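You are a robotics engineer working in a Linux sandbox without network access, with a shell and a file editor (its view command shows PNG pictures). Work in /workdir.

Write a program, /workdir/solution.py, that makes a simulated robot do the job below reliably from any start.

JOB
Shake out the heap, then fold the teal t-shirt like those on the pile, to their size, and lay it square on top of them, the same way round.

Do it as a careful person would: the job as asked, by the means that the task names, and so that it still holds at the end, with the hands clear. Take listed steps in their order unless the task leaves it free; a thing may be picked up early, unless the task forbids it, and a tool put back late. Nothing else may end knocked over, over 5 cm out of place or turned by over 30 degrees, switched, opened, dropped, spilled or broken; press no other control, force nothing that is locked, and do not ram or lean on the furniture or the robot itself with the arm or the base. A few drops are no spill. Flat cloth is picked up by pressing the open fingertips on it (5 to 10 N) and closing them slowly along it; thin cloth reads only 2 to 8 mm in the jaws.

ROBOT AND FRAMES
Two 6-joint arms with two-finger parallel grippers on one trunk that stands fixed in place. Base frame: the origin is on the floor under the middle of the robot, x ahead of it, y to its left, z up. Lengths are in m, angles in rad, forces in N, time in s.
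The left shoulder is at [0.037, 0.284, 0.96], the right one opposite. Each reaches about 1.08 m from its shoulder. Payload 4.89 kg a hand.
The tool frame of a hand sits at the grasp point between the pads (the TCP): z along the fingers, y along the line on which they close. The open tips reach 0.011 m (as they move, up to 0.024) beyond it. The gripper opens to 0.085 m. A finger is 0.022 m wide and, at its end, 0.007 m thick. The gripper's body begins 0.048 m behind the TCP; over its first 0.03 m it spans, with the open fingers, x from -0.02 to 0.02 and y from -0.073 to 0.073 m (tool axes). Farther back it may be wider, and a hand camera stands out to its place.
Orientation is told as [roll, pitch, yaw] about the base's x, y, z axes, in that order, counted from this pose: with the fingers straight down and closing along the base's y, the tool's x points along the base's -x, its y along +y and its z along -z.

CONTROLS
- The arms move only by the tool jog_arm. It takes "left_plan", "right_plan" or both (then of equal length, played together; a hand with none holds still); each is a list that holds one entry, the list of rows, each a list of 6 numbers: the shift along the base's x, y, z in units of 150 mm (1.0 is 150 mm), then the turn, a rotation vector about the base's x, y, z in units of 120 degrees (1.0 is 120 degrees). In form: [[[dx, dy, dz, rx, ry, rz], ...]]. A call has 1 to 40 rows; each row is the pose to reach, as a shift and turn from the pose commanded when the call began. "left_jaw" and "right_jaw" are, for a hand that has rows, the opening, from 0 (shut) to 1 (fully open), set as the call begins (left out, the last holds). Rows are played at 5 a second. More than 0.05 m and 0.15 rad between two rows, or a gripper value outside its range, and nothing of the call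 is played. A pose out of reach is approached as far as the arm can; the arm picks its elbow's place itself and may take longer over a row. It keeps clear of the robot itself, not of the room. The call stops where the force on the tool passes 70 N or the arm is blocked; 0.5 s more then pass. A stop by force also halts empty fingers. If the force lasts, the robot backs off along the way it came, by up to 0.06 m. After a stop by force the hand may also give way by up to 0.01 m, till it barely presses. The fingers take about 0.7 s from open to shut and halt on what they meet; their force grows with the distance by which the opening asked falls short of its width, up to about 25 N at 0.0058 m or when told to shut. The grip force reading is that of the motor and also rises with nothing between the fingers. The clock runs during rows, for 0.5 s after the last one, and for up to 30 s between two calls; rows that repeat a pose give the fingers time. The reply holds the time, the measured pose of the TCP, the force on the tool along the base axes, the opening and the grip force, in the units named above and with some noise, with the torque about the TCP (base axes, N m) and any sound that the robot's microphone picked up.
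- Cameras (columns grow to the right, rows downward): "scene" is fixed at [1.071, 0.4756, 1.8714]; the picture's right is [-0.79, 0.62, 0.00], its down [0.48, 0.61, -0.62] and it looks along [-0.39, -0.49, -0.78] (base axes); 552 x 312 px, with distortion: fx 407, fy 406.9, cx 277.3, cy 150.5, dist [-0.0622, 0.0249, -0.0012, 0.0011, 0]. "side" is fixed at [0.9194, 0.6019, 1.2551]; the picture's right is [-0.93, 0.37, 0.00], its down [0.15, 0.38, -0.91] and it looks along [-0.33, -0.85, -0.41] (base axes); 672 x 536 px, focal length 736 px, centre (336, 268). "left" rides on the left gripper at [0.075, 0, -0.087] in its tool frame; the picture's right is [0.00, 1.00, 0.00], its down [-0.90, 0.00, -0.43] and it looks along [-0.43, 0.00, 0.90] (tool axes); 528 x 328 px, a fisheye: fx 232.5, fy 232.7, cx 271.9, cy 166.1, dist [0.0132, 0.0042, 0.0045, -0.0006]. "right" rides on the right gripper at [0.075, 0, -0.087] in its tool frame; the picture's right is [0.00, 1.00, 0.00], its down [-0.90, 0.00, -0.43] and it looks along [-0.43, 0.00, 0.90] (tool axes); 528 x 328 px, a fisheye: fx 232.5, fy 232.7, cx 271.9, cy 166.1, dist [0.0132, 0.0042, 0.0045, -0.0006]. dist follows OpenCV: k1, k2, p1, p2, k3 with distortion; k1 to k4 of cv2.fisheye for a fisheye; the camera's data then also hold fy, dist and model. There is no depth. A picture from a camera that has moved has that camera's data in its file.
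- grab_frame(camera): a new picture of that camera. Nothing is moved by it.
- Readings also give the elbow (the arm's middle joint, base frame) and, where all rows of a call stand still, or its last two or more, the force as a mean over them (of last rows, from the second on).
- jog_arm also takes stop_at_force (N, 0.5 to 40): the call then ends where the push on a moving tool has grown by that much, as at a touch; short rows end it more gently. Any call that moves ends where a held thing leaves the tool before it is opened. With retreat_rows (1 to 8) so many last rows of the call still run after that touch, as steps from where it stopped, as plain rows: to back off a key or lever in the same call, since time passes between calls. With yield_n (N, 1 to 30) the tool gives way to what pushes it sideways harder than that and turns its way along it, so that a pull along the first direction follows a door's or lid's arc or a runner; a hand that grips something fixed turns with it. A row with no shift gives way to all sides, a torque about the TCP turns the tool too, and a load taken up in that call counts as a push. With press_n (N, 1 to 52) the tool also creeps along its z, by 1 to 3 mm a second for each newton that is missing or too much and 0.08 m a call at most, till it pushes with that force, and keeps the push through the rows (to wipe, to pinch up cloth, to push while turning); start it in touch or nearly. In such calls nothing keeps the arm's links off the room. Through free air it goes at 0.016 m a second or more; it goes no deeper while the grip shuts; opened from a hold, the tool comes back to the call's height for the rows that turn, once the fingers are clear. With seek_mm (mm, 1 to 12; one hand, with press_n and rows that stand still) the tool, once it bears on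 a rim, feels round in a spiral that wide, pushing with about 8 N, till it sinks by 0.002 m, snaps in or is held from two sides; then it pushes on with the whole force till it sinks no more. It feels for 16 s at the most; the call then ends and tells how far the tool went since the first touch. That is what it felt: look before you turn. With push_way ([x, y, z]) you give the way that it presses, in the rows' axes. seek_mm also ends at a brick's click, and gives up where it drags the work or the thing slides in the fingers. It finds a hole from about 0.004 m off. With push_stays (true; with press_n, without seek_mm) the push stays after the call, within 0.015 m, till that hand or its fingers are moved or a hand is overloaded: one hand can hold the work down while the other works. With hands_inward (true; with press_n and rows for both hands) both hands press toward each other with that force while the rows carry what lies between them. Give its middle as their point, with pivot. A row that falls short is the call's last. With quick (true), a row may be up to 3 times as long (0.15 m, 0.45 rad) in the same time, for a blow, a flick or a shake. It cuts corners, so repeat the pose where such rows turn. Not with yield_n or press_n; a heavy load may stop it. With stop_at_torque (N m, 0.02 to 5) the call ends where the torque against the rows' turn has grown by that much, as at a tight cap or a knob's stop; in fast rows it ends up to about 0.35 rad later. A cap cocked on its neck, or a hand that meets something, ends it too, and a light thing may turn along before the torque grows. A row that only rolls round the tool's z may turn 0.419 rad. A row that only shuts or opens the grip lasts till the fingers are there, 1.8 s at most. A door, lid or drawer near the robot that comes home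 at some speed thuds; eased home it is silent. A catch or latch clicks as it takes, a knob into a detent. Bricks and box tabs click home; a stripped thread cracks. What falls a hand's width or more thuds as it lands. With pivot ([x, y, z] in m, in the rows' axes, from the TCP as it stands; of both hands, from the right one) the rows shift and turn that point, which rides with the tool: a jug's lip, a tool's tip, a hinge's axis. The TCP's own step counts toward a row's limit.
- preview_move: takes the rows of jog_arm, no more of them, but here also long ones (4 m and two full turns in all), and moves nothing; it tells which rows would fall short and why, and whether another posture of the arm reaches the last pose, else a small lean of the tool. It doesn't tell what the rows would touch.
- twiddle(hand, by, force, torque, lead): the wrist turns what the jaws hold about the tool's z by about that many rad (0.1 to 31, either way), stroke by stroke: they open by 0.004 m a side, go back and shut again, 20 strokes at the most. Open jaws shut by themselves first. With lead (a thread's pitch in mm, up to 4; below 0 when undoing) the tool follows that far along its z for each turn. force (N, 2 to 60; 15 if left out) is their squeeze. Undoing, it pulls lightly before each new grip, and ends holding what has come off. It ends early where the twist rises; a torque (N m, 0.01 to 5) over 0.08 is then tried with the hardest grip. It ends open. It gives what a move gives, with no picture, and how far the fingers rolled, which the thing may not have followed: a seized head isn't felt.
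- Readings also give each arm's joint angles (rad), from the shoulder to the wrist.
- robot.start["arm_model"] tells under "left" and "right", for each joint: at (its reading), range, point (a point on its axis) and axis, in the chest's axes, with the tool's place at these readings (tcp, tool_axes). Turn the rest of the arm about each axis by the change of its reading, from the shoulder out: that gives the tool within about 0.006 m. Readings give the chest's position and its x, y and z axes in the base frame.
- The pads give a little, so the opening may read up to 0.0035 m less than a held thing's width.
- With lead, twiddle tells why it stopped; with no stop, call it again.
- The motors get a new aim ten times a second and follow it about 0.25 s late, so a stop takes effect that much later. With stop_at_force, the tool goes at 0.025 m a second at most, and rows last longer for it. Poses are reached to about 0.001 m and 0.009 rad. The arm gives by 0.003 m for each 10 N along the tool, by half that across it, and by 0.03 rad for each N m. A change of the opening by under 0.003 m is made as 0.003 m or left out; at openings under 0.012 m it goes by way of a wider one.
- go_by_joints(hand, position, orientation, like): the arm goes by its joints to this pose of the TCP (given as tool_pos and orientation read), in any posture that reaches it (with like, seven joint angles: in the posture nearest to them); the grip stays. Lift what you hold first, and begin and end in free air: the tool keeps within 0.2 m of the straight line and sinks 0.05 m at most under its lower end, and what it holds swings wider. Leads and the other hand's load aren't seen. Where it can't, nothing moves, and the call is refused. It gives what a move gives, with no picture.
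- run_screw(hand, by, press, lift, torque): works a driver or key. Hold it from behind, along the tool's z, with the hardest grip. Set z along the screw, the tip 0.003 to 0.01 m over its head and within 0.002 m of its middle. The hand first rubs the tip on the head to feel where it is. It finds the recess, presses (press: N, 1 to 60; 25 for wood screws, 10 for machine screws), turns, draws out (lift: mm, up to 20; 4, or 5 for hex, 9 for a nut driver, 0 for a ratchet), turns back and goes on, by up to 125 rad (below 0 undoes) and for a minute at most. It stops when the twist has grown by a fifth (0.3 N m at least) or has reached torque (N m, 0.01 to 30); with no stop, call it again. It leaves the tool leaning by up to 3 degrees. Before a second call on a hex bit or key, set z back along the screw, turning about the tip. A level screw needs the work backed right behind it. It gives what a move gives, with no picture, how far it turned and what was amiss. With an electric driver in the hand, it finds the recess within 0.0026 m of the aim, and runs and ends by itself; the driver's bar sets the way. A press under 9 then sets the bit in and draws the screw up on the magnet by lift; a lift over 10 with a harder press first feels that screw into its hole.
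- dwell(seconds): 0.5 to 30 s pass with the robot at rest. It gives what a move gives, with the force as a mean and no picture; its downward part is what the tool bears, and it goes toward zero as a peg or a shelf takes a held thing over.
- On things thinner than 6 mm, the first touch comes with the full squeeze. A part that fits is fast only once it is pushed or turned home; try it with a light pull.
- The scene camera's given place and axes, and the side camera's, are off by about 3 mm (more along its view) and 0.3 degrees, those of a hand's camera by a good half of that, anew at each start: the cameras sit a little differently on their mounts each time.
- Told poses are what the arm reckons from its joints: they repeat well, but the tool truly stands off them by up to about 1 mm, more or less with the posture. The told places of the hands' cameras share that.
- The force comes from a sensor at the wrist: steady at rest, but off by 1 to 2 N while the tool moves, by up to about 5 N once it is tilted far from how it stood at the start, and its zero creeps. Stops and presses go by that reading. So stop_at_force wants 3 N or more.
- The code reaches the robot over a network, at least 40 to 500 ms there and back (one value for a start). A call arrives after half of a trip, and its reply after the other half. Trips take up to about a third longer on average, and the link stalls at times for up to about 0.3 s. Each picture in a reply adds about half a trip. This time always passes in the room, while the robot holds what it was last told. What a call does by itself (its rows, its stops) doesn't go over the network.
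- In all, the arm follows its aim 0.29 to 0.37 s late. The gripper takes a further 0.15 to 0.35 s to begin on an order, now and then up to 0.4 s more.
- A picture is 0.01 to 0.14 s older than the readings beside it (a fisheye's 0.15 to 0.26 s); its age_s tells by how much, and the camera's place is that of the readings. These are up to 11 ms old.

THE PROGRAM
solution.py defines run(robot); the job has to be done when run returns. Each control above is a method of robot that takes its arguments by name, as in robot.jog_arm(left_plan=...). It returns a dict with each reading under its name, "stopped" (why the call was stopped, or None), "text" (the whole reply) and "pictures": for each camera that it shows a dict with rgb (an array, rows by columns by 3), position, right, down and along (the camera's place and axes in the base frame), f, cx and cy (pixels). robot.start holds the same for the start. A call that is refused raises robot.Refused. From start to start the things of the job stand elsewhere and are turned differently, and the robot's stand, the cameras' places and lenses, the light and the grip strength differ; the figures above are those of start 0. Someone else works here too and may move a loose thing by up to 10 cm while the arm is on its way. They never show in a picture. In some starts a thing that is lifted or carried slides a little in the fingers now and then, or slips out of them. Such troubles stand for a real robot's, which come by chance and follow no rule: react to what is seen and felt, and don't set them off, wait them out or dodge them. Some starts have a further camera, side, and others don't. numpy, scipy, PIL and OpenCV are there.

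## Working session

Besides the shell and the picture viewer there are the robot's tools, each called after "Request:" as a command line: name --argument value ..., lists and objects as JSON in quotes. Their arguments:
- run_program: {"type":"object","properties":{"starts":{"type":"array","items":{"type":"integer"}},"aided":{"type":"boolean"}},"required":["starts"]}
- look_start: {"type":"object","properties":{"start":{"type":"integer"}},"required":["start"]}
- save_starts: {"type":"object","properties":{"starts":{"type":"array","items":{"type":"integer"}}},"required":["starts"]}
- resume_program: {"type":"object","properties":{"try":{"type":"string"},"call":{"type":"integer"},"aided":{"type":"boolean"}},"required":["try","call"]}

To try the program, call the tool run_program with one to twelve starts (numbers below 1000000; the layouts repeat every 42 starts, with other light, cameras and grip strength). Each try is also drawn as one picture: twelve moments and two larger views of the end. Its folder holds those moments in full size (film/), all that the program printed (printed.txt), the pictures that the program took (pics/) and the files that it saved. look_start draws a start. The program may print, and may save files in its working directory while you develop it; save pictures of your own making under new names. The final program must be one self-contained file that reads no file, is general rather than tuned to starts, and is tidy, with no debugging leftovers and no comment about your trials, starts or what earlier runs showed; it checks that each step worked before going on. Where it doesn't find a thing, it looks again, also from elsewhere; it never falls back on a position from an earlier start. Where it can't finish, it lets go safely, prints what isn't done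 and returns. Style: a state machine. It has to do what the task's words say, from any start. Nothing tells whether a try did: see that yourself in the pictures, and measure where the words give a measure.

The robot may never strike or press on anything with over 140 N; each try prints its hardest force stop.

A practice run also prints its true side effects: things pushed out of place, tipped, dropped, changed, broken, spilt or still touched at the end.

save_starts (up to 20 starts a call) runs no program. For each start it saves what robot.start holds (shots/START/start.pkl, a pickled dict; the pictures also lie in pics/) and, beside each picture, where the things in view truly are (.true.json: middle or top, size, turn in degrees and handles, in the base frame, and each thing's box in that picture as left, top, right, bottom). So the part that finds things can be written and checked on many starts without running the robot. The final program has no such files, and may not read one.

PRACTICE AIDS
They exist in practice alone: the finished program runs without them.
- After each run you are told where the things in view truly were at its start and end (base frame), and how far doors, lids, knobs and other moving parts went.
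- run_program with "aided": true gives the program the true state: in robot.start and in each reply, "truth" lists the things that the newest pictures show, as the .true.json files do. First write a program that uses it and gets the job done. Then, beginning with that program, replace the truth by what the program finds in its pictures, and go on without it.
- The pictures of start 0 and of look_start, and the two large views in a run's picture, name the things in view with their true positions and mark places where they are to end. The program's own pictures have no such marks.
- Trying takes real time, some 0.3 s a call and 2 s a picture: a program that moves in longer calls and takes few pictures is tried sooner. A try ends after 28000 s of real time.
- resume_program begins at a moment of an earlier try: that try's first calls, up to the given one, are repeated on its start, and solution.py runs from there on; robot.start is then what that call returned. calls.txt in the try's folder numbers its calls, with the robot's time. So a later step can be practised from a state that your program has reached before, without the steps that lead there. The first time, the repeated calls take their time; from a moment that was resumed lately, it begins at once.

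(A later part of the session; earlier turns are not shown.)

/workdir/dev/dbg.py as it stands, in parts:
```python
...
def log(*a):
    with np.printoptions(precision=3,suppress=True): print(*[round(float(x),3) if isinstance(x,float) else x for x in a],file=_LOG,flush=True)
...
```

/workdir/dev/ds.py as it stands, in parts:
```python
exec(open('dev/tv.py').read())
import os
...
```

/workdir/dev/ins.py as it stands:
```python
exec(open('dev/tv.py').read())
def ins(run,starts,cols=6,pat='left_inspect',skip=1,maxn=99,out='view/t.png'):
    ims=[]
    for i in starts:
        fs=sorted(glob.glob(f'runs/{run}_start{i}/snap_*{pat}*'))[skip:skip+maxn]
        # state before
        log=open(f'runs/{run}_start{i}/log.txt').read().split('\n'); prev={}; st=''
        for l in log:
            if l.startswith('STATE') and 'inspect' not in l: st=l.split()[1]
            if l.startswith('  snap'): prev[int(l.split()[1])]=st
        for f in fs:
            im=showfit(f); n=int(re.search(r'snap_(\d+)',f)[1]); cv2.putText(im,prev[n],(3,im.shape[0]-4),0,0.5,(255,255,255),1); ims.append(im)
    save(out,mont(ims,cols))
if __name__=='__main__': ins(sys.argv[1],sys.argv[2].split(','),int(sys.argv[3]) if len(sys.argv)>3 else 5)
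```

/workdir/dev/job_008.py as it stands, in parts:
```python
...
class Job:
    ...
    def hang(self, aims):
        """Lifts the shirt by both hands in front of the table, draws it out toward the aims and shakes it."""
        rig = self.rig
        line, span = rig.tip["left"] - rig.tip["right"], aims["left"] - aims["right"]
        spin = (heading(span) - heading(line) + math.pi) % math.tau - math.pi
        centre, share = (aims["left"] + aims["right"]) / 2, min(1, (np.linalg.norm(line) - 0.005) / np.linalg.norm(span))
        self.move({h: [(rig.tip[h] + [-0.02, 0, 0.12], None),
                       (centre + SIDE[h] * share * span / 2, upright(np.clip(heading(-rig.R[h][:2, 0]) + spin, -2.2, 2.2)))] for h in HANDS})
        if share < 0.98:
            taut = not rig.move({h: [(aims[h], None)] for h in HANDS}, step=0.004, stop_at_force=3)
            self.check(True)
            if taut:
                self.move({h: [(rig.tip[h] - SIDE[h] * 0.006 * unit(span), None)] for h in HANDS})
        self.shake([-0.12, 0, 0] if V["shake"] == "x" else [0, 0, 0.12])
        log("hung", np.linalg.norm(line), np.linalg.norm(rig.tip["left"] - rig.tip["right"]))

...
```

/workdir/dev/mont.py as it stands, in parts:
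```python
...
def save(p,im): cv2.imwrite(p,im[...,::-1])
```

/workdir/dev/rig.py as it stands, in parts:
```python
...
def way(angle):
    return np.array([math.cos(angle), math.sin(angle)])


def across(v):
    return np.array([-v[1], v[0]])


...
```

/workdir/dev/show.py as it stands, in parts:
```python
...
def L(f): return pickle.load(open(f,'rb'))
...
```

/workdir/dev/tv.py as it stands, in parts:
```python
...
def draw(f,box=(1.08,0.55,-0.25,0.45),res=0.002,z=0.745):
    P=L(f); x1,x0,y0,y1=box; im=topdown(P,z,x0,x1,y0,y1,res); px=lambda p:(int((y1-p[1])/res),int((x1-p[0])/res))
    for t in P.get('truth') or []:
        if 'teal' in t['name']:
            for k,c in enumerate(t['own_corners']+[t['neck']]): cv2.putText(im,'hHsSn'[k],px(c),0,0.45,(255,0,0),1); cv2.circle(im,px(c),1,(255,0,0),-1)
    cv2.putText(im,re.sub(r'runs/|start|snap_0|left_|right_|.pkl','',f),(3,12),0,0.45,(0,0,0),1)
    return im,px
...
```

```bash
cd /workdir && cat > dev/stages.py <<'E'
exec(open('dev/tv.py').read())
def logv(d,key): return [l for l in open(d+'/log.txt') if l.startswith(key)]
def truth(P): 
    t=[t for t in P.get('truth') or [] if 'teal' in t['name']]; return t[0] if t else {}
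def lab(im,P,txt=''):
    t=truth(P); cv2.putText(im,(f"z{t['top_z']:.3f} o{t['lies_open']} " if t else '')+txt,(3,im.shape[0]-5),0,0.45,(0,0,200),1); return im
def pilepose(d):
    v=[float(x) for x in re.findall(r'-?\d+\.?\d*',logv(d,'survey')[0])]; return np.array(v[2:4]),math.radians(v[4]),v[5],v[6]
def endview(f,d,res=0.001):
    c,a,l,w=pilepose(d); P=L(f); im,px=draw(f,(c[0]+0.16,c[0]-0.16,c[1]-0.14,c[1]+0.14),res,0.80)
    box=[px(c+way(a)*l/2*i+across(way(a))*w/2*j) for i,j in ((1,1),(1,-1),(-1,-1),(-1,1))]
    cv2.polylines(im,[np.int32(box)],True,(255,255,0),1); return lab(im,P)
def row(d):
    fs=sorted(glob.glob(d+'/snap_*')); g=lambda p:[f for f in fs if p in f]
    ims=[]
    for f in g('left_inspect')[-2:]+g('left_fold_side')[-1:]+g('left_fold_in')[-1:]:
        t=truth(L(f)); y=t['centre'][1] if t else 0.08; wide=0.26 if 'fold_in' not in f else 0.17
        x1,res=(1.12,0.0017) if 'inspect' in f else (0.93,0.0011)
        ims.append(lab(draw(f,(x1,x1-320*res,y-wide,y+wide),res,0.75)[0],L(f)))
    for f in g('right_verify')[:2]: ims.append(endview(f,d))
    return np.hstack([cv2.copyMakeBorder(i[:320],0,max(0,320-i.shape[0]),0,2,0) for i in ims])
if __name__=='__main__':
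    rows=[row(f'runs/{sys.argv[1]}_start{i}') for i in sys.argv[2].split(',')]; W=max(r.shape[1] for r in rows)
    save(sys.argv[3],np.vstack([cv2.copyMakeBorder(r,0,0,0,W-r.shape[1],0) for r in rows]))
E
python3 dev/stages.py 009 12,13,14,15,16,17 view/t.png; python3 dev/stages.py 009 18,19,20,21,22,23 view/t2.png; for i in $(seq 12 23); do echo "== $i $(head -1 runs/009_start$i/log.txt | sed "s/'//g" | grep -oE '(w|shake|blind|deep|pw|pitch): (\[\[[^a-z]*\]\]|[^,]*)' | tr '\n' ' ' | sed 's/\[-0.12, 0, 0\]/X/g;s/\[0, 0, 0.12\]/Z/g')"; grep -E '^(strip|packet|placed)' runs/009_start$i/log.txt | cut -c1-100; done
```

```text
== 12 w: 0.04 shake: [X, X] blind: False deep: 0.015 pw: 0.075 pitch: 0.9 
strip 0.424 0.174 0.003 0.982 [0.178 0.176 0.178 0.174 0.17  0.168 0.174 0.174 0.174]
packet 0.213 0.177 0.002 0.954 [0.172 0.176 0.178 0.18  0.178 0.176 0.176 0.178 0.174]
placed [ 0.008  0.002  0.    -0.003] 0.227 0.179 0.004 0.938 0.055 0.004
placed [ 0.004 -0.004 -0.007  0.009] 0.217 0.18 0.01 0.957 0.027 0.004
== 13 w: 0.032 shake: [X, X] blind: False deep: 0.022 pw: 0.085 pitch: 0.9 
strip 0.422 0.192 0.003 0.974 [0.192 0.196 0.198 0.196 0.19  0.188 0.192 0.192 0.19 ]
packet 0.214 0.199 0.003 0.952 [0.196 0.198 0.2   0.2   0.202 0.202 0.2   0.2   0.194]
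placed [ 0.011  0.014  0.002 -0.008] 0.226 0.181 0.009 0.854 0.166 0.003
placed [ 0.011  0.007 -0.02  -0.003] 0.206 0.186 0.003 0.795 0.064 0.0
== 14 w: 0.04 shake: [Z, X, X] blind: False deep: 0.014 pw: 0.06 pitch: 0.9 
strip 0.428 0.181 0.001 0.981 [0.174 0.178 0.18  0.182 0.182 0.18  0.18  0.182 0.18 ]
packet 0.211 0.188 0.001 0.967 [0.186 0.186 0.188 0.188 0.188 0.188 0.19  0.19  0.19 ]
placed [-0.     0.002  0.001  0.   ] 0.223 0.184 0.004 0.923 -0.042 0.004
placed [-0.005  0.002  0.    -0.004] 0.216 0.176 0.005 0.825 0.004 0.0
== 15 w: 0.032 shake: [Z, X, X] blind: True deep: 0.015 pw: 0.075 pitch: 0.7 
strip 0.422 0.176 0.005 0.994 [0.182 0.178 0.176 0.172 0.172 0.172 0.174 0.178 0.178]
packet 0.213 0.177 0.002 0.961 [0.174 0.174 0.174 0.176 0.178 0.178 0.18  0.178 0.178]
placed [ 0.013 -0.006 -0.006 -0.002] 0.225 0.172 0.005 0.918 0.059 0.004
placed [ 0.007 -0.004 -0.007 -0.005] 0.22 0.176 0.003 0.935 -0.01 0.004
== 16 w: 0.04 shake: [X, X, X] blind: False deep: 0.022 pw: 0.085 pitch: 0.7 
strip 0.427 0.189 0.002 0.982 [0.184 0.19  0.19  0.188 0.186 0.186 0.186 0.188 0.188]
packet 0.214 0.197 0.007 0.963 [0.194 0.19  0.19  0.194 0.198 0.202 0.206 0.206 0.2  ]
placed [ 0.008  0.02  -0.003  0.005] 0.218 0.188 0.01 0.913 0.19 0.004
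placed [-0.007  0.002 -0.015 -0.001] 0.2 0.184 0.005 0.833 0.014 0.0
== 17 w: 0.032 shake: [X, X, X] blind: False deep: 0.014 pw: 0.06 pitch: 0.7 
strip 0.427 0.192 0.002 0.99 [0.193 0.193 0.193 0.195 0.191 0.192 0.191 0.193 0.189]
packet 0.217 0.191 0.004 0.955 [0.197 0.196 0.193 0.192 0.19  0.192 0.191 0.189 0.188]
placed [-0.013  0.003  0.02   0.018] 0.228 0.191 0.004 0.863 0.162 0.003
placed [ 0.006  0.006  0.004 -0.002] 0.228 0.164 0.011 0.91 -0.164 0.004
== 18 w: 0.04 shake: [X, X] blind: False deep: 0.015 pw: 0.075 pitch: 0.9 
strip 0.418 0.188 0.011 0.985 [0.2   0.192 0.19  0.188 0.186 0.184 0.186 0.188 0.188]
packet 0.219 0.184 0.003 0.957 [0.187 0.182 0.182 0.183 0.185 0.185 0.185 0.183 0.186]
placed [ 0.01   0.005 -0.004  0.   ] 0.229 0.19 0.002 0.909 -0.055 0.004
placed [-0.007  0.006  0.01  -0.012] 0.225 0.157 0.019 0.894 -0.056 0.005
== 19 w: 0.032 shake: [X, X] blind: True deep: 0.022 pw: 0.085 pitch: 0.9 
strip 0.427 0.183 0.009 0.992 [0.182 0.18  0.182 0.182 0.182 0.184 0.188 0.192 0.19 ]
packet 0.213 0.191 0.002 0.951 [0.192 0.192 0.192 0.192 0.192 0.19  0.19  0.188 0.188]
placed [-0.005  0.005  0.005  0.005] 0.219 0.189 0.005 0.895 0.005 0.004
placed [-0.001  0.    -0.019 -0.004] 0.197 0.176 0.004 0.804 -0.035 0.0
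== 20 w: 0.04 shake: [Z, X, X] blind: False deep: 0.014 pw: 0.06 pitch: 0.9 
strip 0.428 0.168 0.006 0.995 [0.17  0.17  0.168 0.166 0.166 0.164 0.168 0.17  0.174]
packet 0.21 0.168 0.002 0.972 [0.168 0.168 0.166 0.168 0.168 0.168 0.17  0.172 0.172]
placed [ 0.011  0.004 -0.002  0.013] 0.219 0.185 0.01 0.942 0.172 0.004
placed [-0.005 -0.003  0.005 -0.016] 0.218 0.159 0.005 0.942 -0.049 0.004
== 21 w: 0.032 shake: [Z, X, X] blind: False deep: 0.015 pw: 0.075 pitch: 0.7 
strip 0.427 0.181 0.006 0.981 [0.183 0.181 0.183 0.182 0.182 0.181 0.181 0.181 0.177]
packet 0.219 0.184 0.003 0.95 [0.185 0.185 0.185 0.183 0.183 0.182 0.182 0.184 0.185]
placed [-0.009  0.023  0.057 -0.005] 0.267 0.178 0.022 0.841 0.06 0.001
placed [ 0.029  0.017 -0.007 -0.001] 0.243 0.183 0.011 0.884 0.124 0.002
== 22 w: 0.04 shake: [X, X, X] blind: False deep: 0.022 pw: 0.085 pitch: 0.7 
strip 0.422 0.176 0.004 0.992 [0.178 0.178 0.174 0.174 0.172 0.174 0.176 0.176 0.18 ]
packet 0.211 0.18 0.002 0.968 [0.18  0.18  0.18  0.18  0.18  0.18  0.178 0.178 0.182]
placed [ 0.016  0.001 -0.02  -0.011] 0.218 0.172 0.006 0.949 0.022 0.004
placed [ 0.023 -0.003 -0.02  -0.01 ] 0.218 0.17 0.003 0.916 -0.03 0.005
== 23 w: 0.032 shake: [X, X, X] blind: True deep: 0.014 pw: 0.06 pitch: 0.7 
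strip 0.426 0.172 0.007 0.982 [0.178 0.176 0.174 0.172 0.17  0.168 0.168 0.17  0.168]
packet 0.214 0.179 0.001 0.963 [0.174 0.176 0.178 0.178 0.18  0.18  0.178 0.18  0.18 ]
placed [ 0.007  0.002 -0.002 -0.008] 0.224 0.175 0.005 0.935 0.049 0.004
placed [ 0.002 -0.004 -0.002 -0.015] 0.219 0.166 0.002 0.947 -0.04 0.004
```

View /workdir/view/t.png

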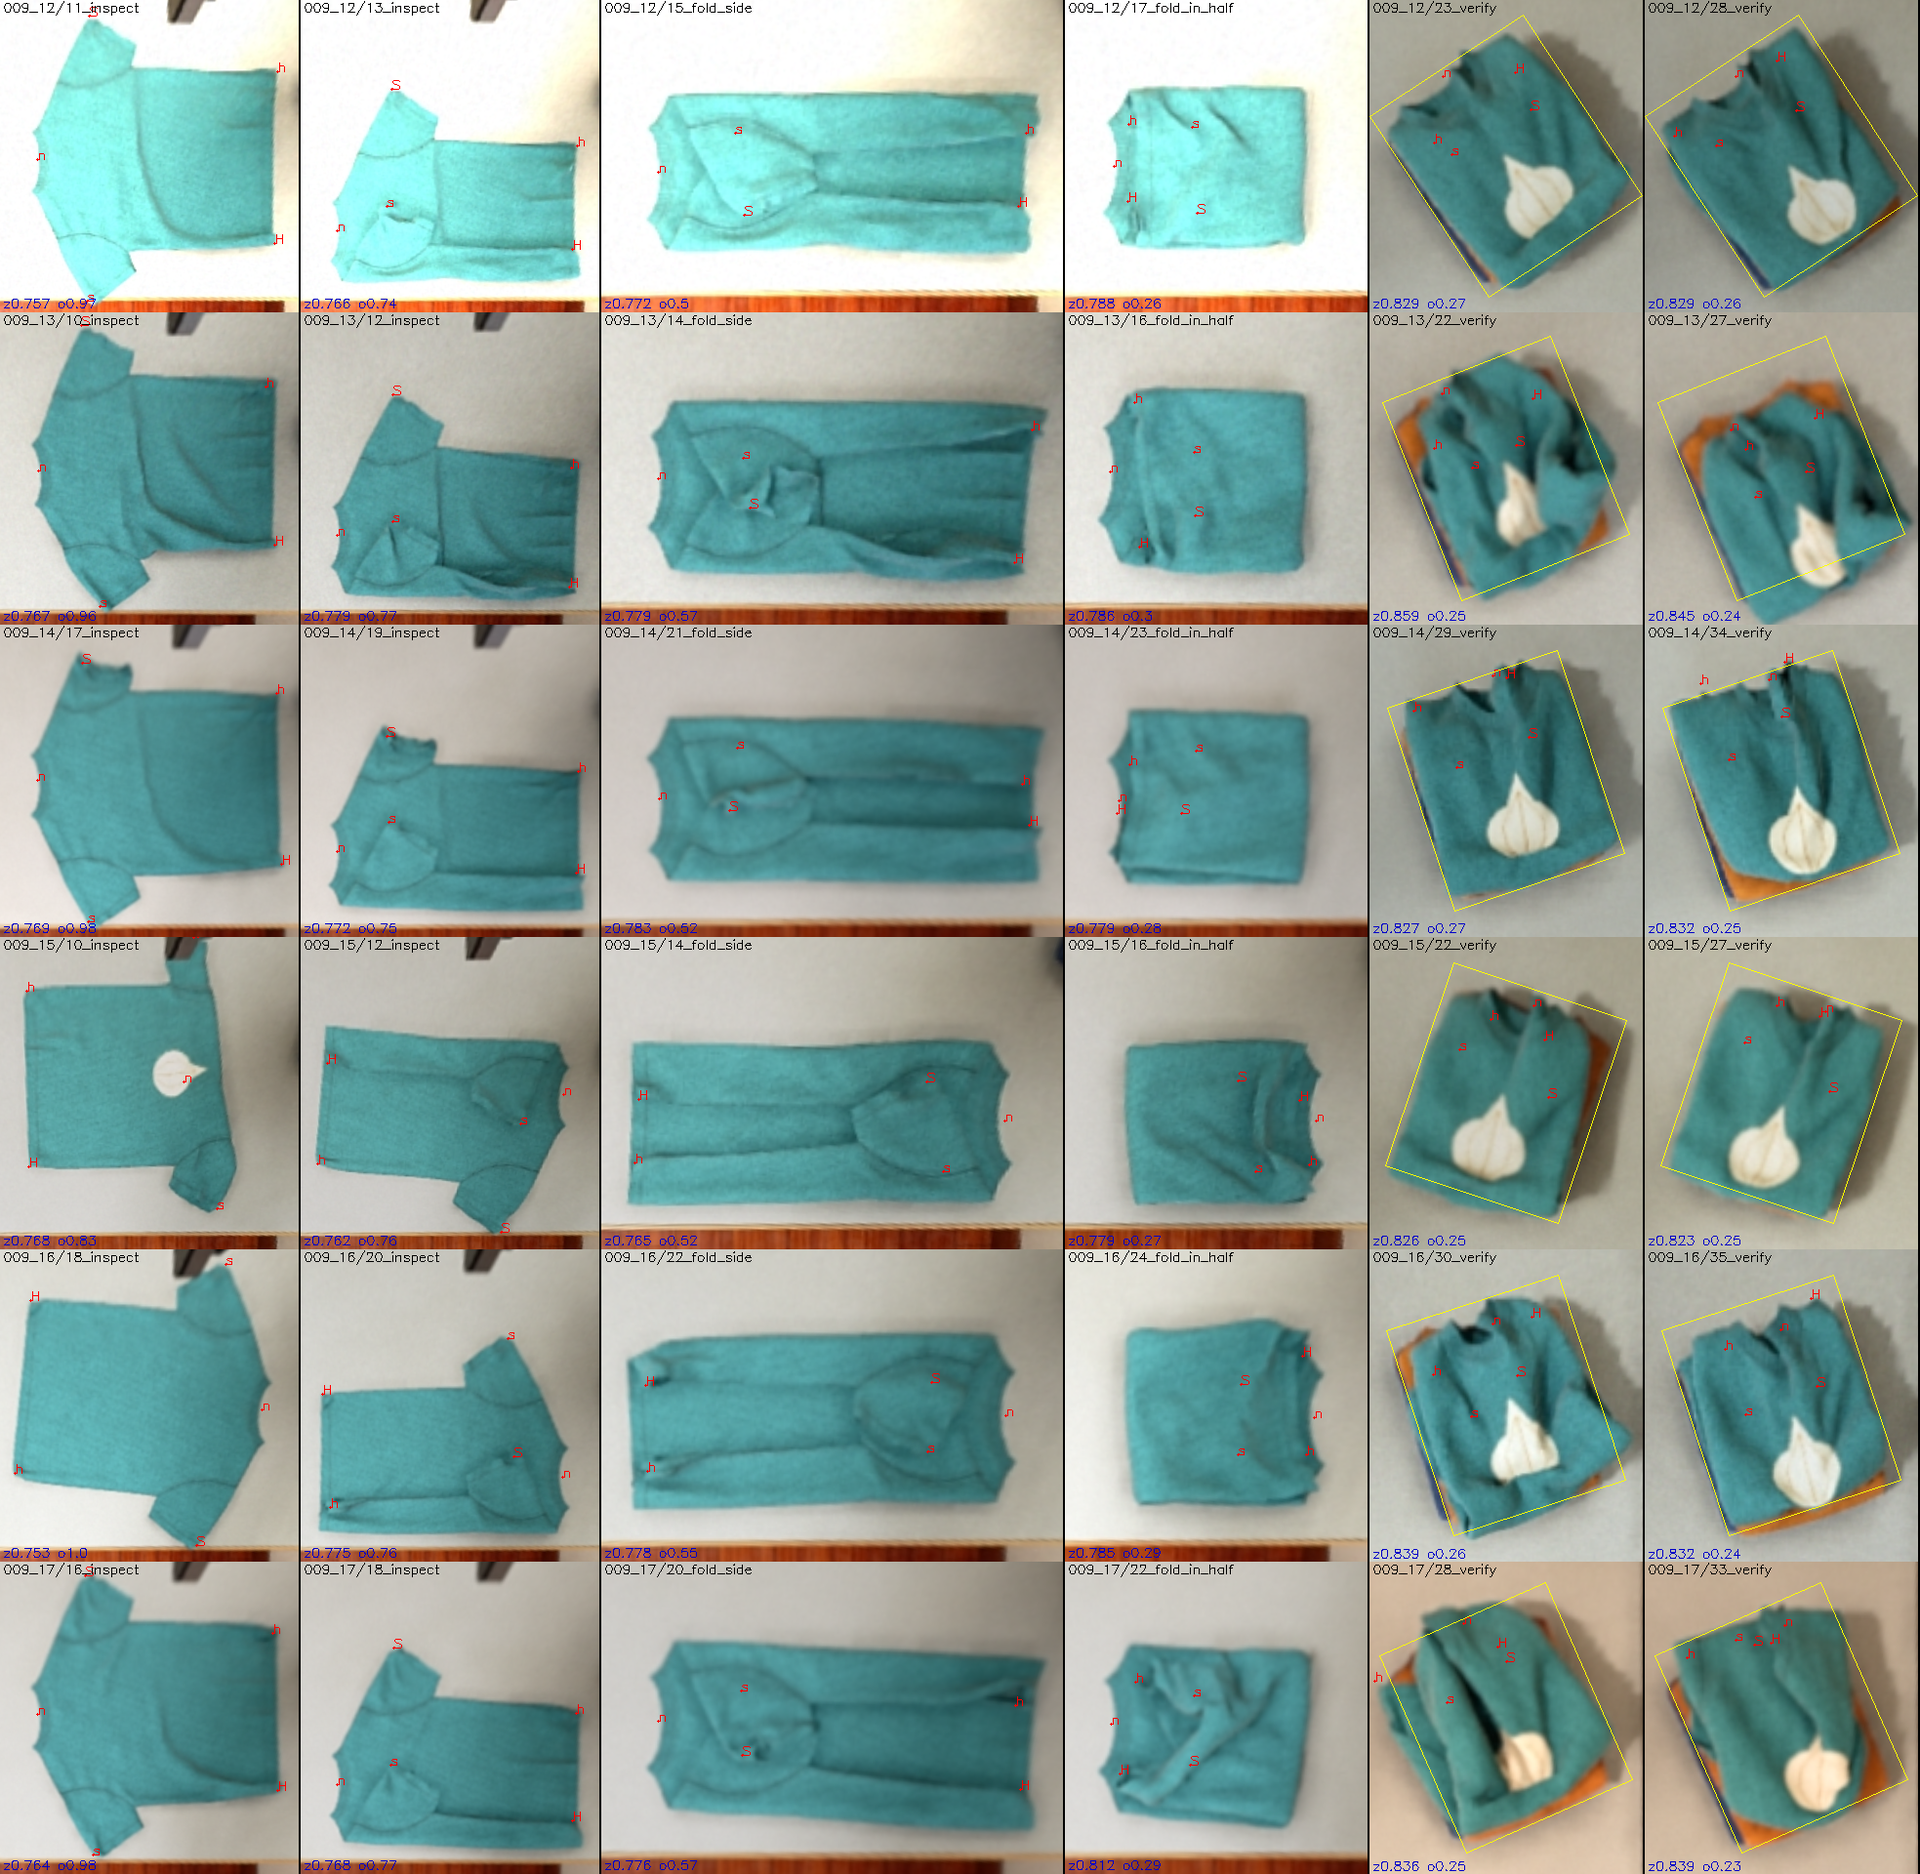

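View /workdir/view/t2.png

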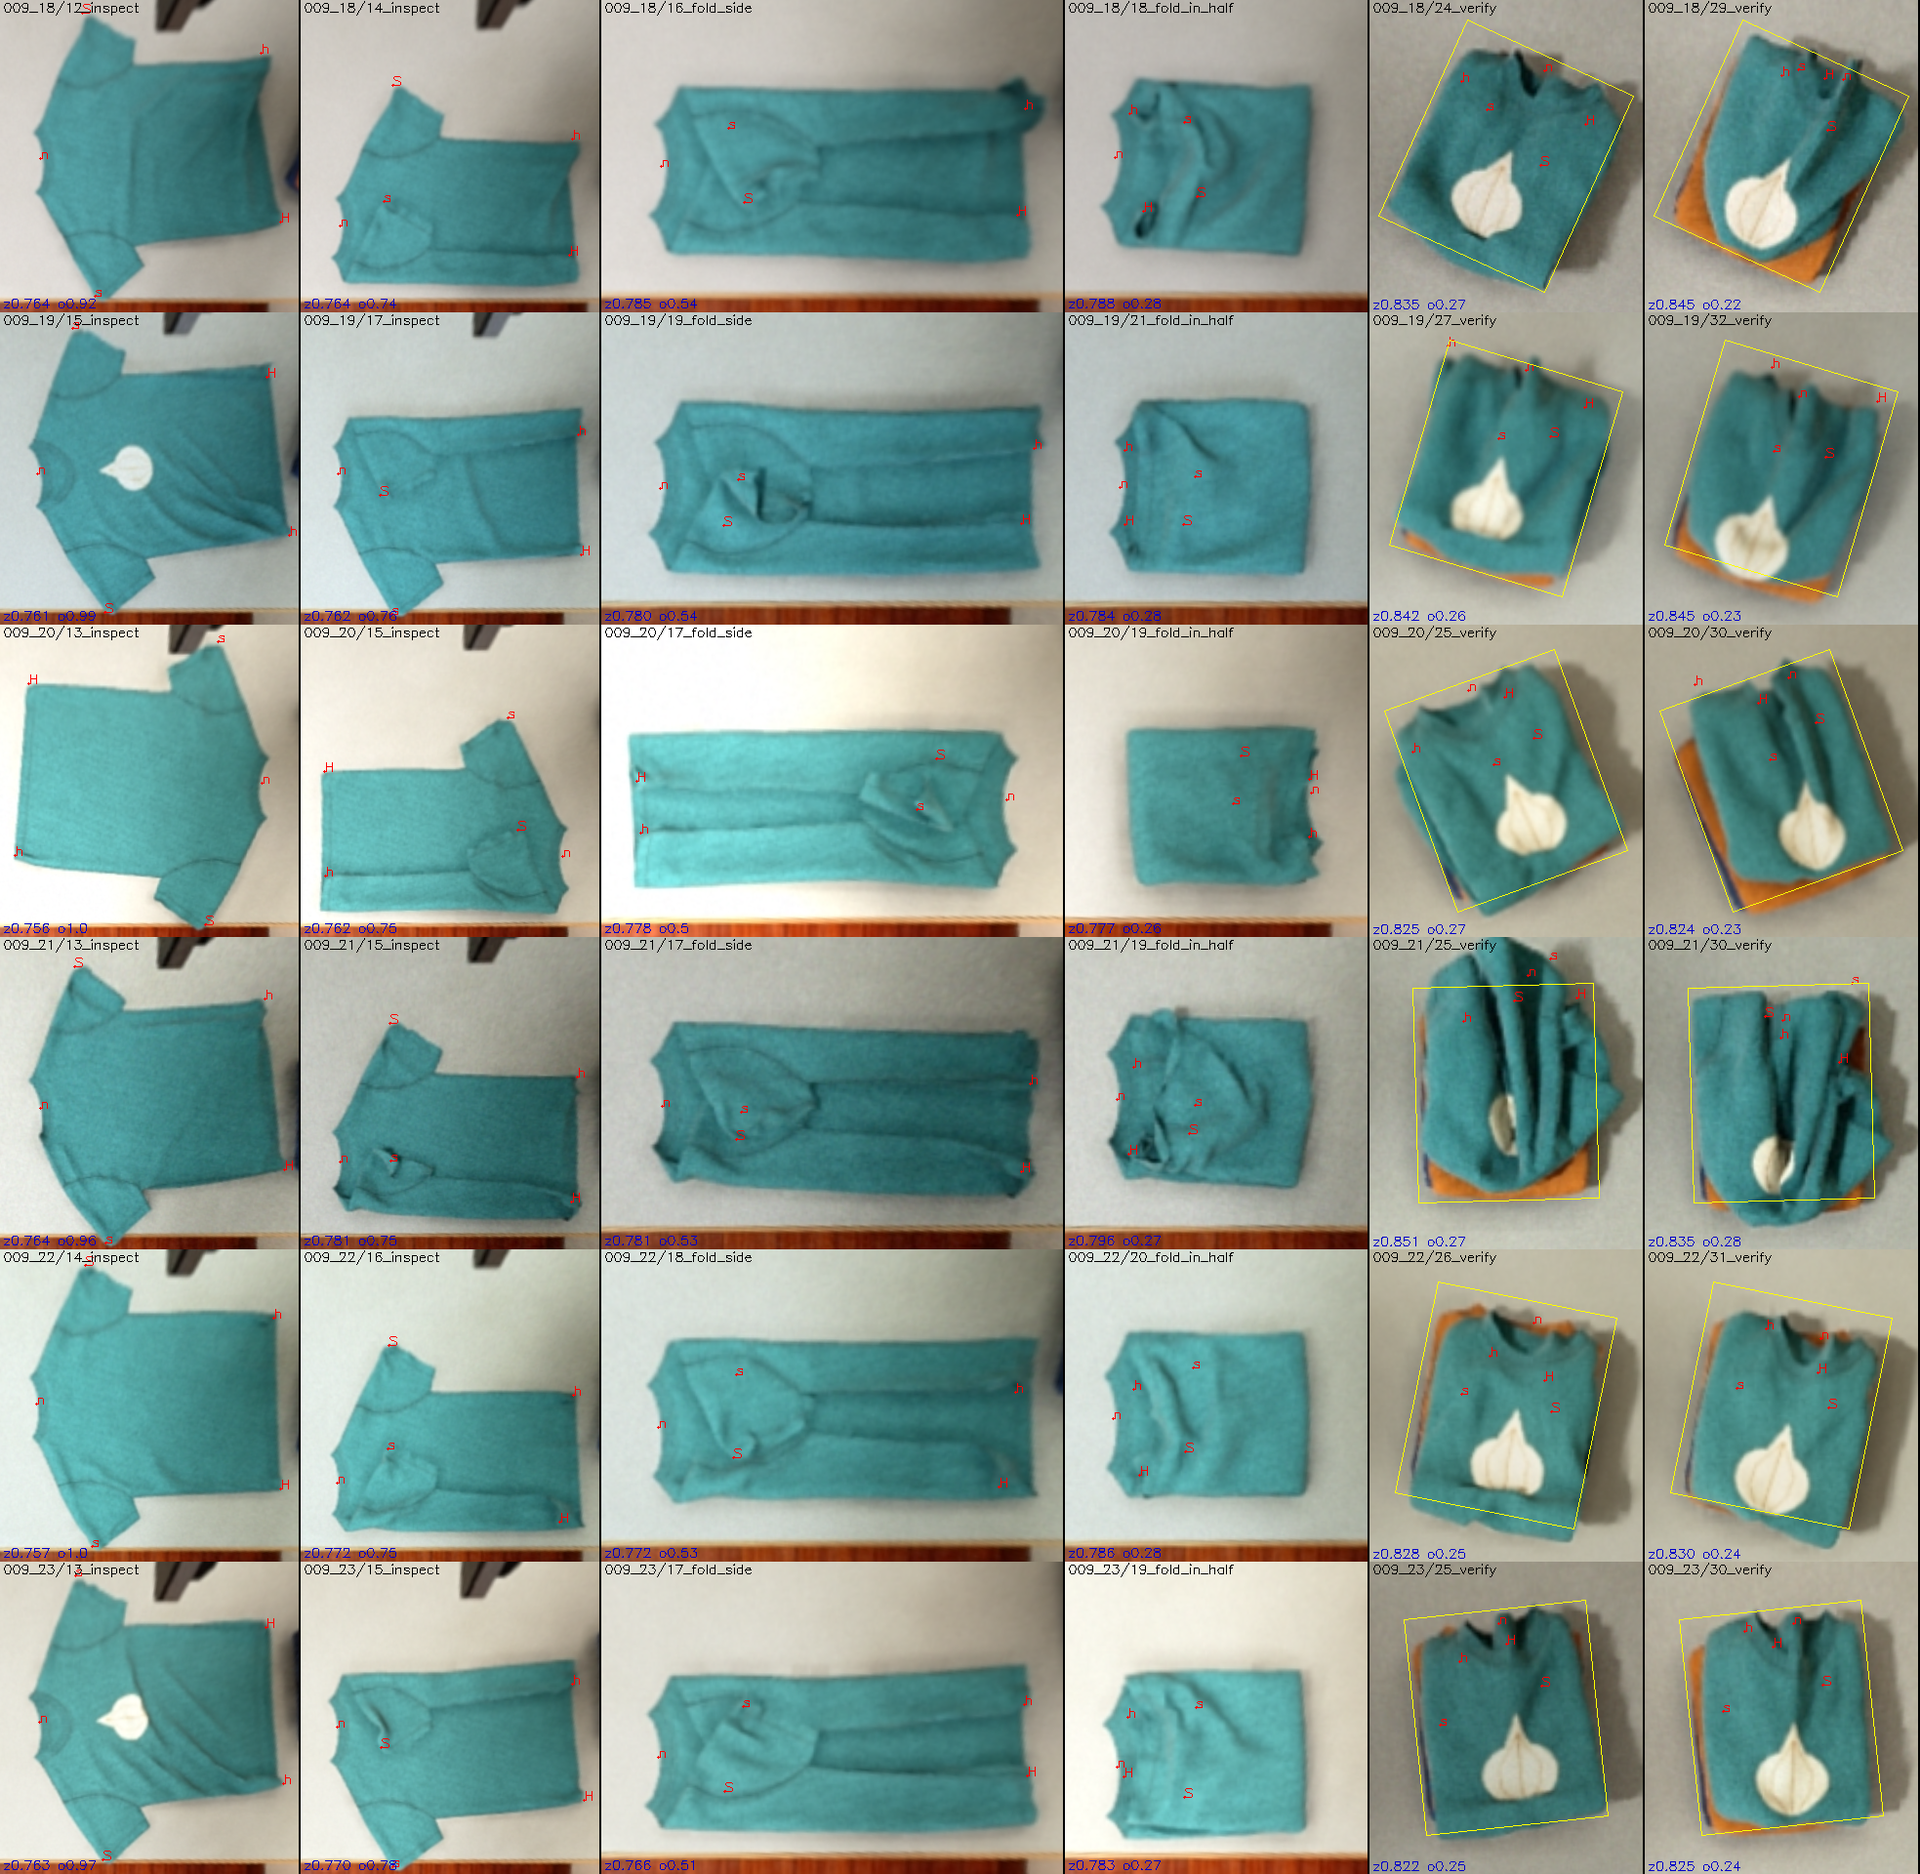

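```bash
cd /workdir; wc -l dev/*.py; cat dev/main.py; cat dev/rig.py
```

```text
    59 dev/base.py
     7 dev/build.py
    21 dev/dbg.py
    20 dev/dry3.py
    52 dev/dry4.py
    13 dev/ds.py
    21 dev/e1.py
    57 dev/e2.py
   172 dev/e3.py
   226 dev/eye.py
    30 dev/geo.py
    14 dev/ins.py
   469 dev/job.py
   441 dev/job_008.py
    13 dev/kin.py
    13 dev/main.py
    35 dev/mock.py
    12 dev/mont.py
   210 dev/rig.py
     4 dev/seg.py
    26 dev/show.py
    24 dev/stages.py
    17 dev/tp.py
    21 dev/tv.py
  1977 total
X=[-0.12,0,0]; Z=[0,0,0.12]
V=dict(w=0.04,inset=0.006,shake=[X,X],centre=0.25,blind=False,minflap=0.036,swing=0.5,deep=0.015,pw=0.075,gather=0.025,pitch=0.9,placings=2,side=True)
V['as']=0.014; V['ah']=0.008
def run(robot):
    V['side']='side' in robot.start['pictures'] or robot.start['t']>0
    j=Job(robot)
    try:
        i=START_IDS[(robot.start['left_tool_pos'][0],robot.start['right_tool_pos'][0])]
        if i%2: V.update(w=0.032,inset=0.005)
        V.update(shake=[[X,X],[Z,X,X],[X,X,X]][i//2%3],blind=i%4==3,pw=[0.075,0.085,0.06][i%3],deep=[0.015,0.022,0.014][i%3],pitch=[0.9,0.7][i//3%2])
        log(V); j.run()
    except Exception: log(traceback.format_exc())
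    log('done',time.time()-_T0)
import math
import numpy as np
import cv2
from scipy.spatial.transform import Rotation as Rot

HANDS = ("left", "right")
SIDE = {"left": 1.0, "right": -1.0}
UP = np.array([0.0, 0.0, 1.0])
DOWN = np.diag([-1.0, 1.0, -1.0])
TIP = 0.024
SPARE = 0.012
WALL_SIDE = -0.505
# Fingertips, knuckles and camera of a half-open hand, from between the fingertips in tool axes.
HAND_CORNERS = np.array([[x, y * side, z] for side in (1, -1) for x, y, z in
                         ((0.011, 0.03, 0), (0.02, 0.07, -0.072), (-0.02, 0.07, -0.072), (0.095, 0.02, -0.105))])


def unit(v):
    v = np.asarray(v, float)
    return v / (np.linalg.norm(v) + 1e-12)


def heading(v):
    return math.atan2(v[1], v[0])


def way(angle):
    return np.array([math.cos(angle), math.sin(angle)])


def across(v):
    return np.array([-v[1], v[0]])


def turn(axis, angle):
    return Rot.from_rotvec(unit(axis) * angle).as_matrix()


def lean(toward, angle):
    """Rotation that swings fingers pointing down toward a level direction."""
    return turn([toward[1], -toward[0], 0.0], angle)


def upright(yaw=0.0):
    return turn(UP, yaw) @ DOWN


class Arm:
    def __init__(self, hand, start):
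        model = start["arm_model"][hand]
        self.side = SIDE[hand]
        self.base = np.array(start["chest position"]) + model["point"][0]

    def joints(self, tip, z):
        """Wrist and elbow points for fingertip places and finger directions (arrays of 3-vectors)."""
        wrist = tip - (0.242 + TIP) * z
        d = wrist - self.base
        head = np.arctan2(d[..., 1], d[..., 0]) + self.side * np.arcsin(np.minimum(1, 0.134 / np.hypot(d[..., 0], d[..., 1])))
        zero = np.zeros_like(head)
        ahead = np.stack([np.cos(head), np.sin(head), zero], -1)
        normal = np.stack([-np.sin(head), np.cos(head), zero], -1)
        link = np.cross(z, normal)
        inner = wrist - 0.1 * link / np.linalg.norm(link, axis=-1, keepdims=True)
        outer = inner + self.side * 0.134 * normal
        v = outer - self.base
        span = np.linalg.norm(v, axis=-1)
        rise = np.arctan2(v[..., 2], (v * ahead).sum(-1)) + np.arccos(np.clip((0.425 ** 2 + span ** 2 - 0.392 ** 2) / (0.85 * span), -1, 1))
        elbow = self.base + 0.425 * (np.cos(rise)[..., None] * ahead + np.sin(rise)[..., None] * UP)
        return 0.817 - span, np.stack([elbow, outer, inner, wrist, tip - 0.06 * z], -2)

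    def spare(self, tip, R):
        return float(self.joints(np.asarray(tip, float), R[:, 2])[0])

    def within_reach(self, tips, turns):
        """Leans each pose by as little as keeps the wrist off the right-hand wall and brings it within reach."""
        rolls = np.linspace(0, -0.8, 41)
        zs = np.array([Rot.from_euler("x", a).apply(turns.as_matrix()[:, :, 2]) for a in rolls])
        room = self.joints(tips, zs)[1][..., 1].min(-1)
        turns = Rot.from_rotvec(np.outer(rolls[np.argmax(np.minimum(room, WALL_SIDE), axis=0)], [1, 0, 0])) * turns
        out = tips - self.base
        axis = np.stack([out[:, 1], -out[:, 0], 0 * out[:, 0]], -1)
        axis /= np.linalg.norm(axis, axis=1, keepdims=True)
        z = turns.as_matrix()[:, :, 2]
        angles = np.linspace(0, 1.1, 45)[:, None, None]
        zs = z * np.cos(angles) + np.cross(axis, z) * np.sin(angles) + axis * (axis * z).sum(1, keepdims=True) * (1 - np.cos(angles))
        spare = np.where(zs[..., 2] < -0.35, self.joints(tips, zs)[0], -1.0)
        spare[0] = self.joints(tips, z)[0]
        best = np.argmax(np.minimum(spare, SPARE), axis=0)
        return Rot.from_rotvec(axis * angles[best, 0]) * turns

    def farthest(self, y, z):
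        """How far ahead the fingertips can go at this side offset and height."""
        tips = np.array([[x, y, z] for x in np.arange(0.6, 1.2, 0.005)])
        out = (tips - self.base) * [1, 1, 0]
        spare = self.joints(tips, math.sin(1.05) * out / np.linalg.norm(out, axis=1, keepdims=True) - math.cos(1.05) * UP)[0]
        return tips[spare > 0.006, 0].max(initial=0.6)

    def skimming(self, tip, R):
        """A fingertip place raised so that no part of the hand, leaning to reach it, is lower."""
        R = self.within_reach(tip[None], Rot.from_matrix(R[None])).as_matrix()[0]
        return tip - min(0, (HAND_CORNERS @ R[2]).min()) * UP

    def pinch_pose(self, tip, closing, least=0.0):
        """Turn of a hand whose fingertips stand level at a point and close as nearly as can be along a line."""
        out = unit((tip - self.base)[:2])
        best = None
        for twist in np.radians([0, 15, -15, 30, -30, 45, -45, 60, -60, 75, -75, 90]):
            toward = way(heading(closing) + twist + math.pi / 2)
            toward = toward if toward @ out > 0 else -toward
            for angle in np.arange(least, 0.75, 0.07):
                R = lean(toward, angle) @ upright(heading(toward))
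                if self.spare(tip, R) > SPARE + 0.003:
                    cost = abs(twist) + 0.8 * angle
                    if best is None or cost < best[0]:
                        best = (cost, R)
                    break
            if best and best[0] <= abs(twist) + 0.8 * least:
                break
        return best


class Rig:
    def __init__(self, robot):
        self.robot = robot
        self.last = robot.start
        self.arm = {h: Arm(h, robot.start) for h in HANDS}
        self.tip, self.R = {}, {}
        self.sync(HANDS)

    def measured(self, hand):
        R = Rot.from_euler("xyz", self.last[hand + "_orientation"]).as_matrix() @ DOWN
        return np.array(self.last[hand + "_tool_pos"]) + TIP * R[:, 2], R

    def sync(self, hands):
        for h in hands:
            self.tip[h], self.R[h] = self.measured(h)

    def width(self, hand):
        return self.last[hand + "_grip_width"]

    def force(self, hand):
        return np.array(self.last[hand + "_contact_force"])

    def play(self, rows, jaw=None, **options):
        """Plays rows of (fingertip, turn) for each hand; False if the robot stopped short."""
        count = len(next(iter(rows.values())))
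        for first in range(0, count, 40):
            args = dict(options)
            for h, path in rows.items():
                part = path[first:first + 40]
                tcp = self.tip[h] - TIP * self.R[h][:, 2]
                args[h + "_plan"] = [[np.r_[(p - TIP * R[:, 2] - tcp) / 0.15,
                                            Rot.from_matrix(R @ self.R[h].T).as_rotvec() / math.radians(120)].tolist()
                                      for p, R in part]]
                if jaw and h in jaw:
                    args[h + "_jaw"] = float(np.clip(jaw[h] / 0.085, 0, 1))
                self.tip[h], self.R[h] = part[-1]
            self.last = self.robot.jog_arm(**args)
            astray = [h for h in rows if np.linalg.norm(self.measured(h)[0] - self.tip[h]) > 0.012]
            self.trace(rows, args, astray)
            self.sync(rows if self.last["stopped"] or "press_n" in options else astray)
            if self.last["stopped"] or (astray and "press_n" not in options):
                return False
        return True

    def trace(self, rows, args, astray):
        pass

    def route(self, goals, step, spin):
        """Rows through waypoints (fingertip, turn); None keeps the last value."""
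        poses = {}
        for h, points in goals.items():
            tips, turns = [self.tip[h]], [self.R[h]]
            for p, R in points:
                tips.append(tips[-1] if p is None else np.asarray(p, float))
                turns.append(turns[-1] if R is None else R)
            tips, turns = np.array(tips), Rot.from_matrix(np.array(turns))
            share = np.linspace(0, 1, 13)[1:]
            leg = np.repeat(np.arange(len(points)), len(share))
            share = np.tile(share, len(points))[:, None]
            dense = tips[leg] + (tips[leg + 1] - tips[leg]) * share
            swing = (turns[1:] * turns[:-1].inv()).as_rotvec()
            turned = self.arm[h].within_reach(dense, Rot.from_rotvec(swing[leg] * share) * turns[leg])
            poses[h] = (np.vstack([tips[:1], dense]), Rot.concatenate([turns[:1], turned]))
        effort = 1e-6
        for tips, turns in poses.values():
            tcp = tips - TIP * turns.as_matrix()[:, :, 2]
            effort = np.maximum(effort, np.maximum(np.linalg.norm(np.diff(tcp, axis=0), axis=1) / step,
                                                   (turns[1:] * turns[:-1].inv()).magnitude() / spin))
        clock = np.r_[0, np.cumsum(effort)]
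        marks = clock[::12] if len(clock) <= 61 else clock[[0, -1]]
        ticks = np.concatenate([np.linspace(a, b, math.ceil(b - a - 1e-3) + 1)[1:] for a, b in zip(marks, marks[1:])])
        at = np.interp(ticks if len(ticks) else clock[-1:], clock, np.arange(len(clock)))
        i = np.minimum(at.astype(int), len(clock) - 2)
        share = (at - i)[:, None]
        rows = {}
        for h, (tips, turns) in poses.items():
            swing = (turns[i + 1] * turns[i].inv()).as_rotvec()
            rows[h] = list(zip(tips[i] + (tips[i + 1] - tips[i]) * share, (Rot.from_rotvec(swing * share) * turns[i]).as_matrix()))
        return rows

    def move(self, goals, jaw=None, step=0.047, hold=0, **options):
        rows = self.route(goals, step, 0.14)
        return self.play({h: r + r[-1:] * hold for h, r in rows.items()}, jaw, **options)

    def stand(self, hands, rows, jaw=None, **options):
        return self.play({h: [(self.tip[h], self.R[h])] * rows for h in hands}, jaw, **options)

    def picture(self, camera):
        return self.robot.grab_frame(camera=camera)["pictures"][camera]
```

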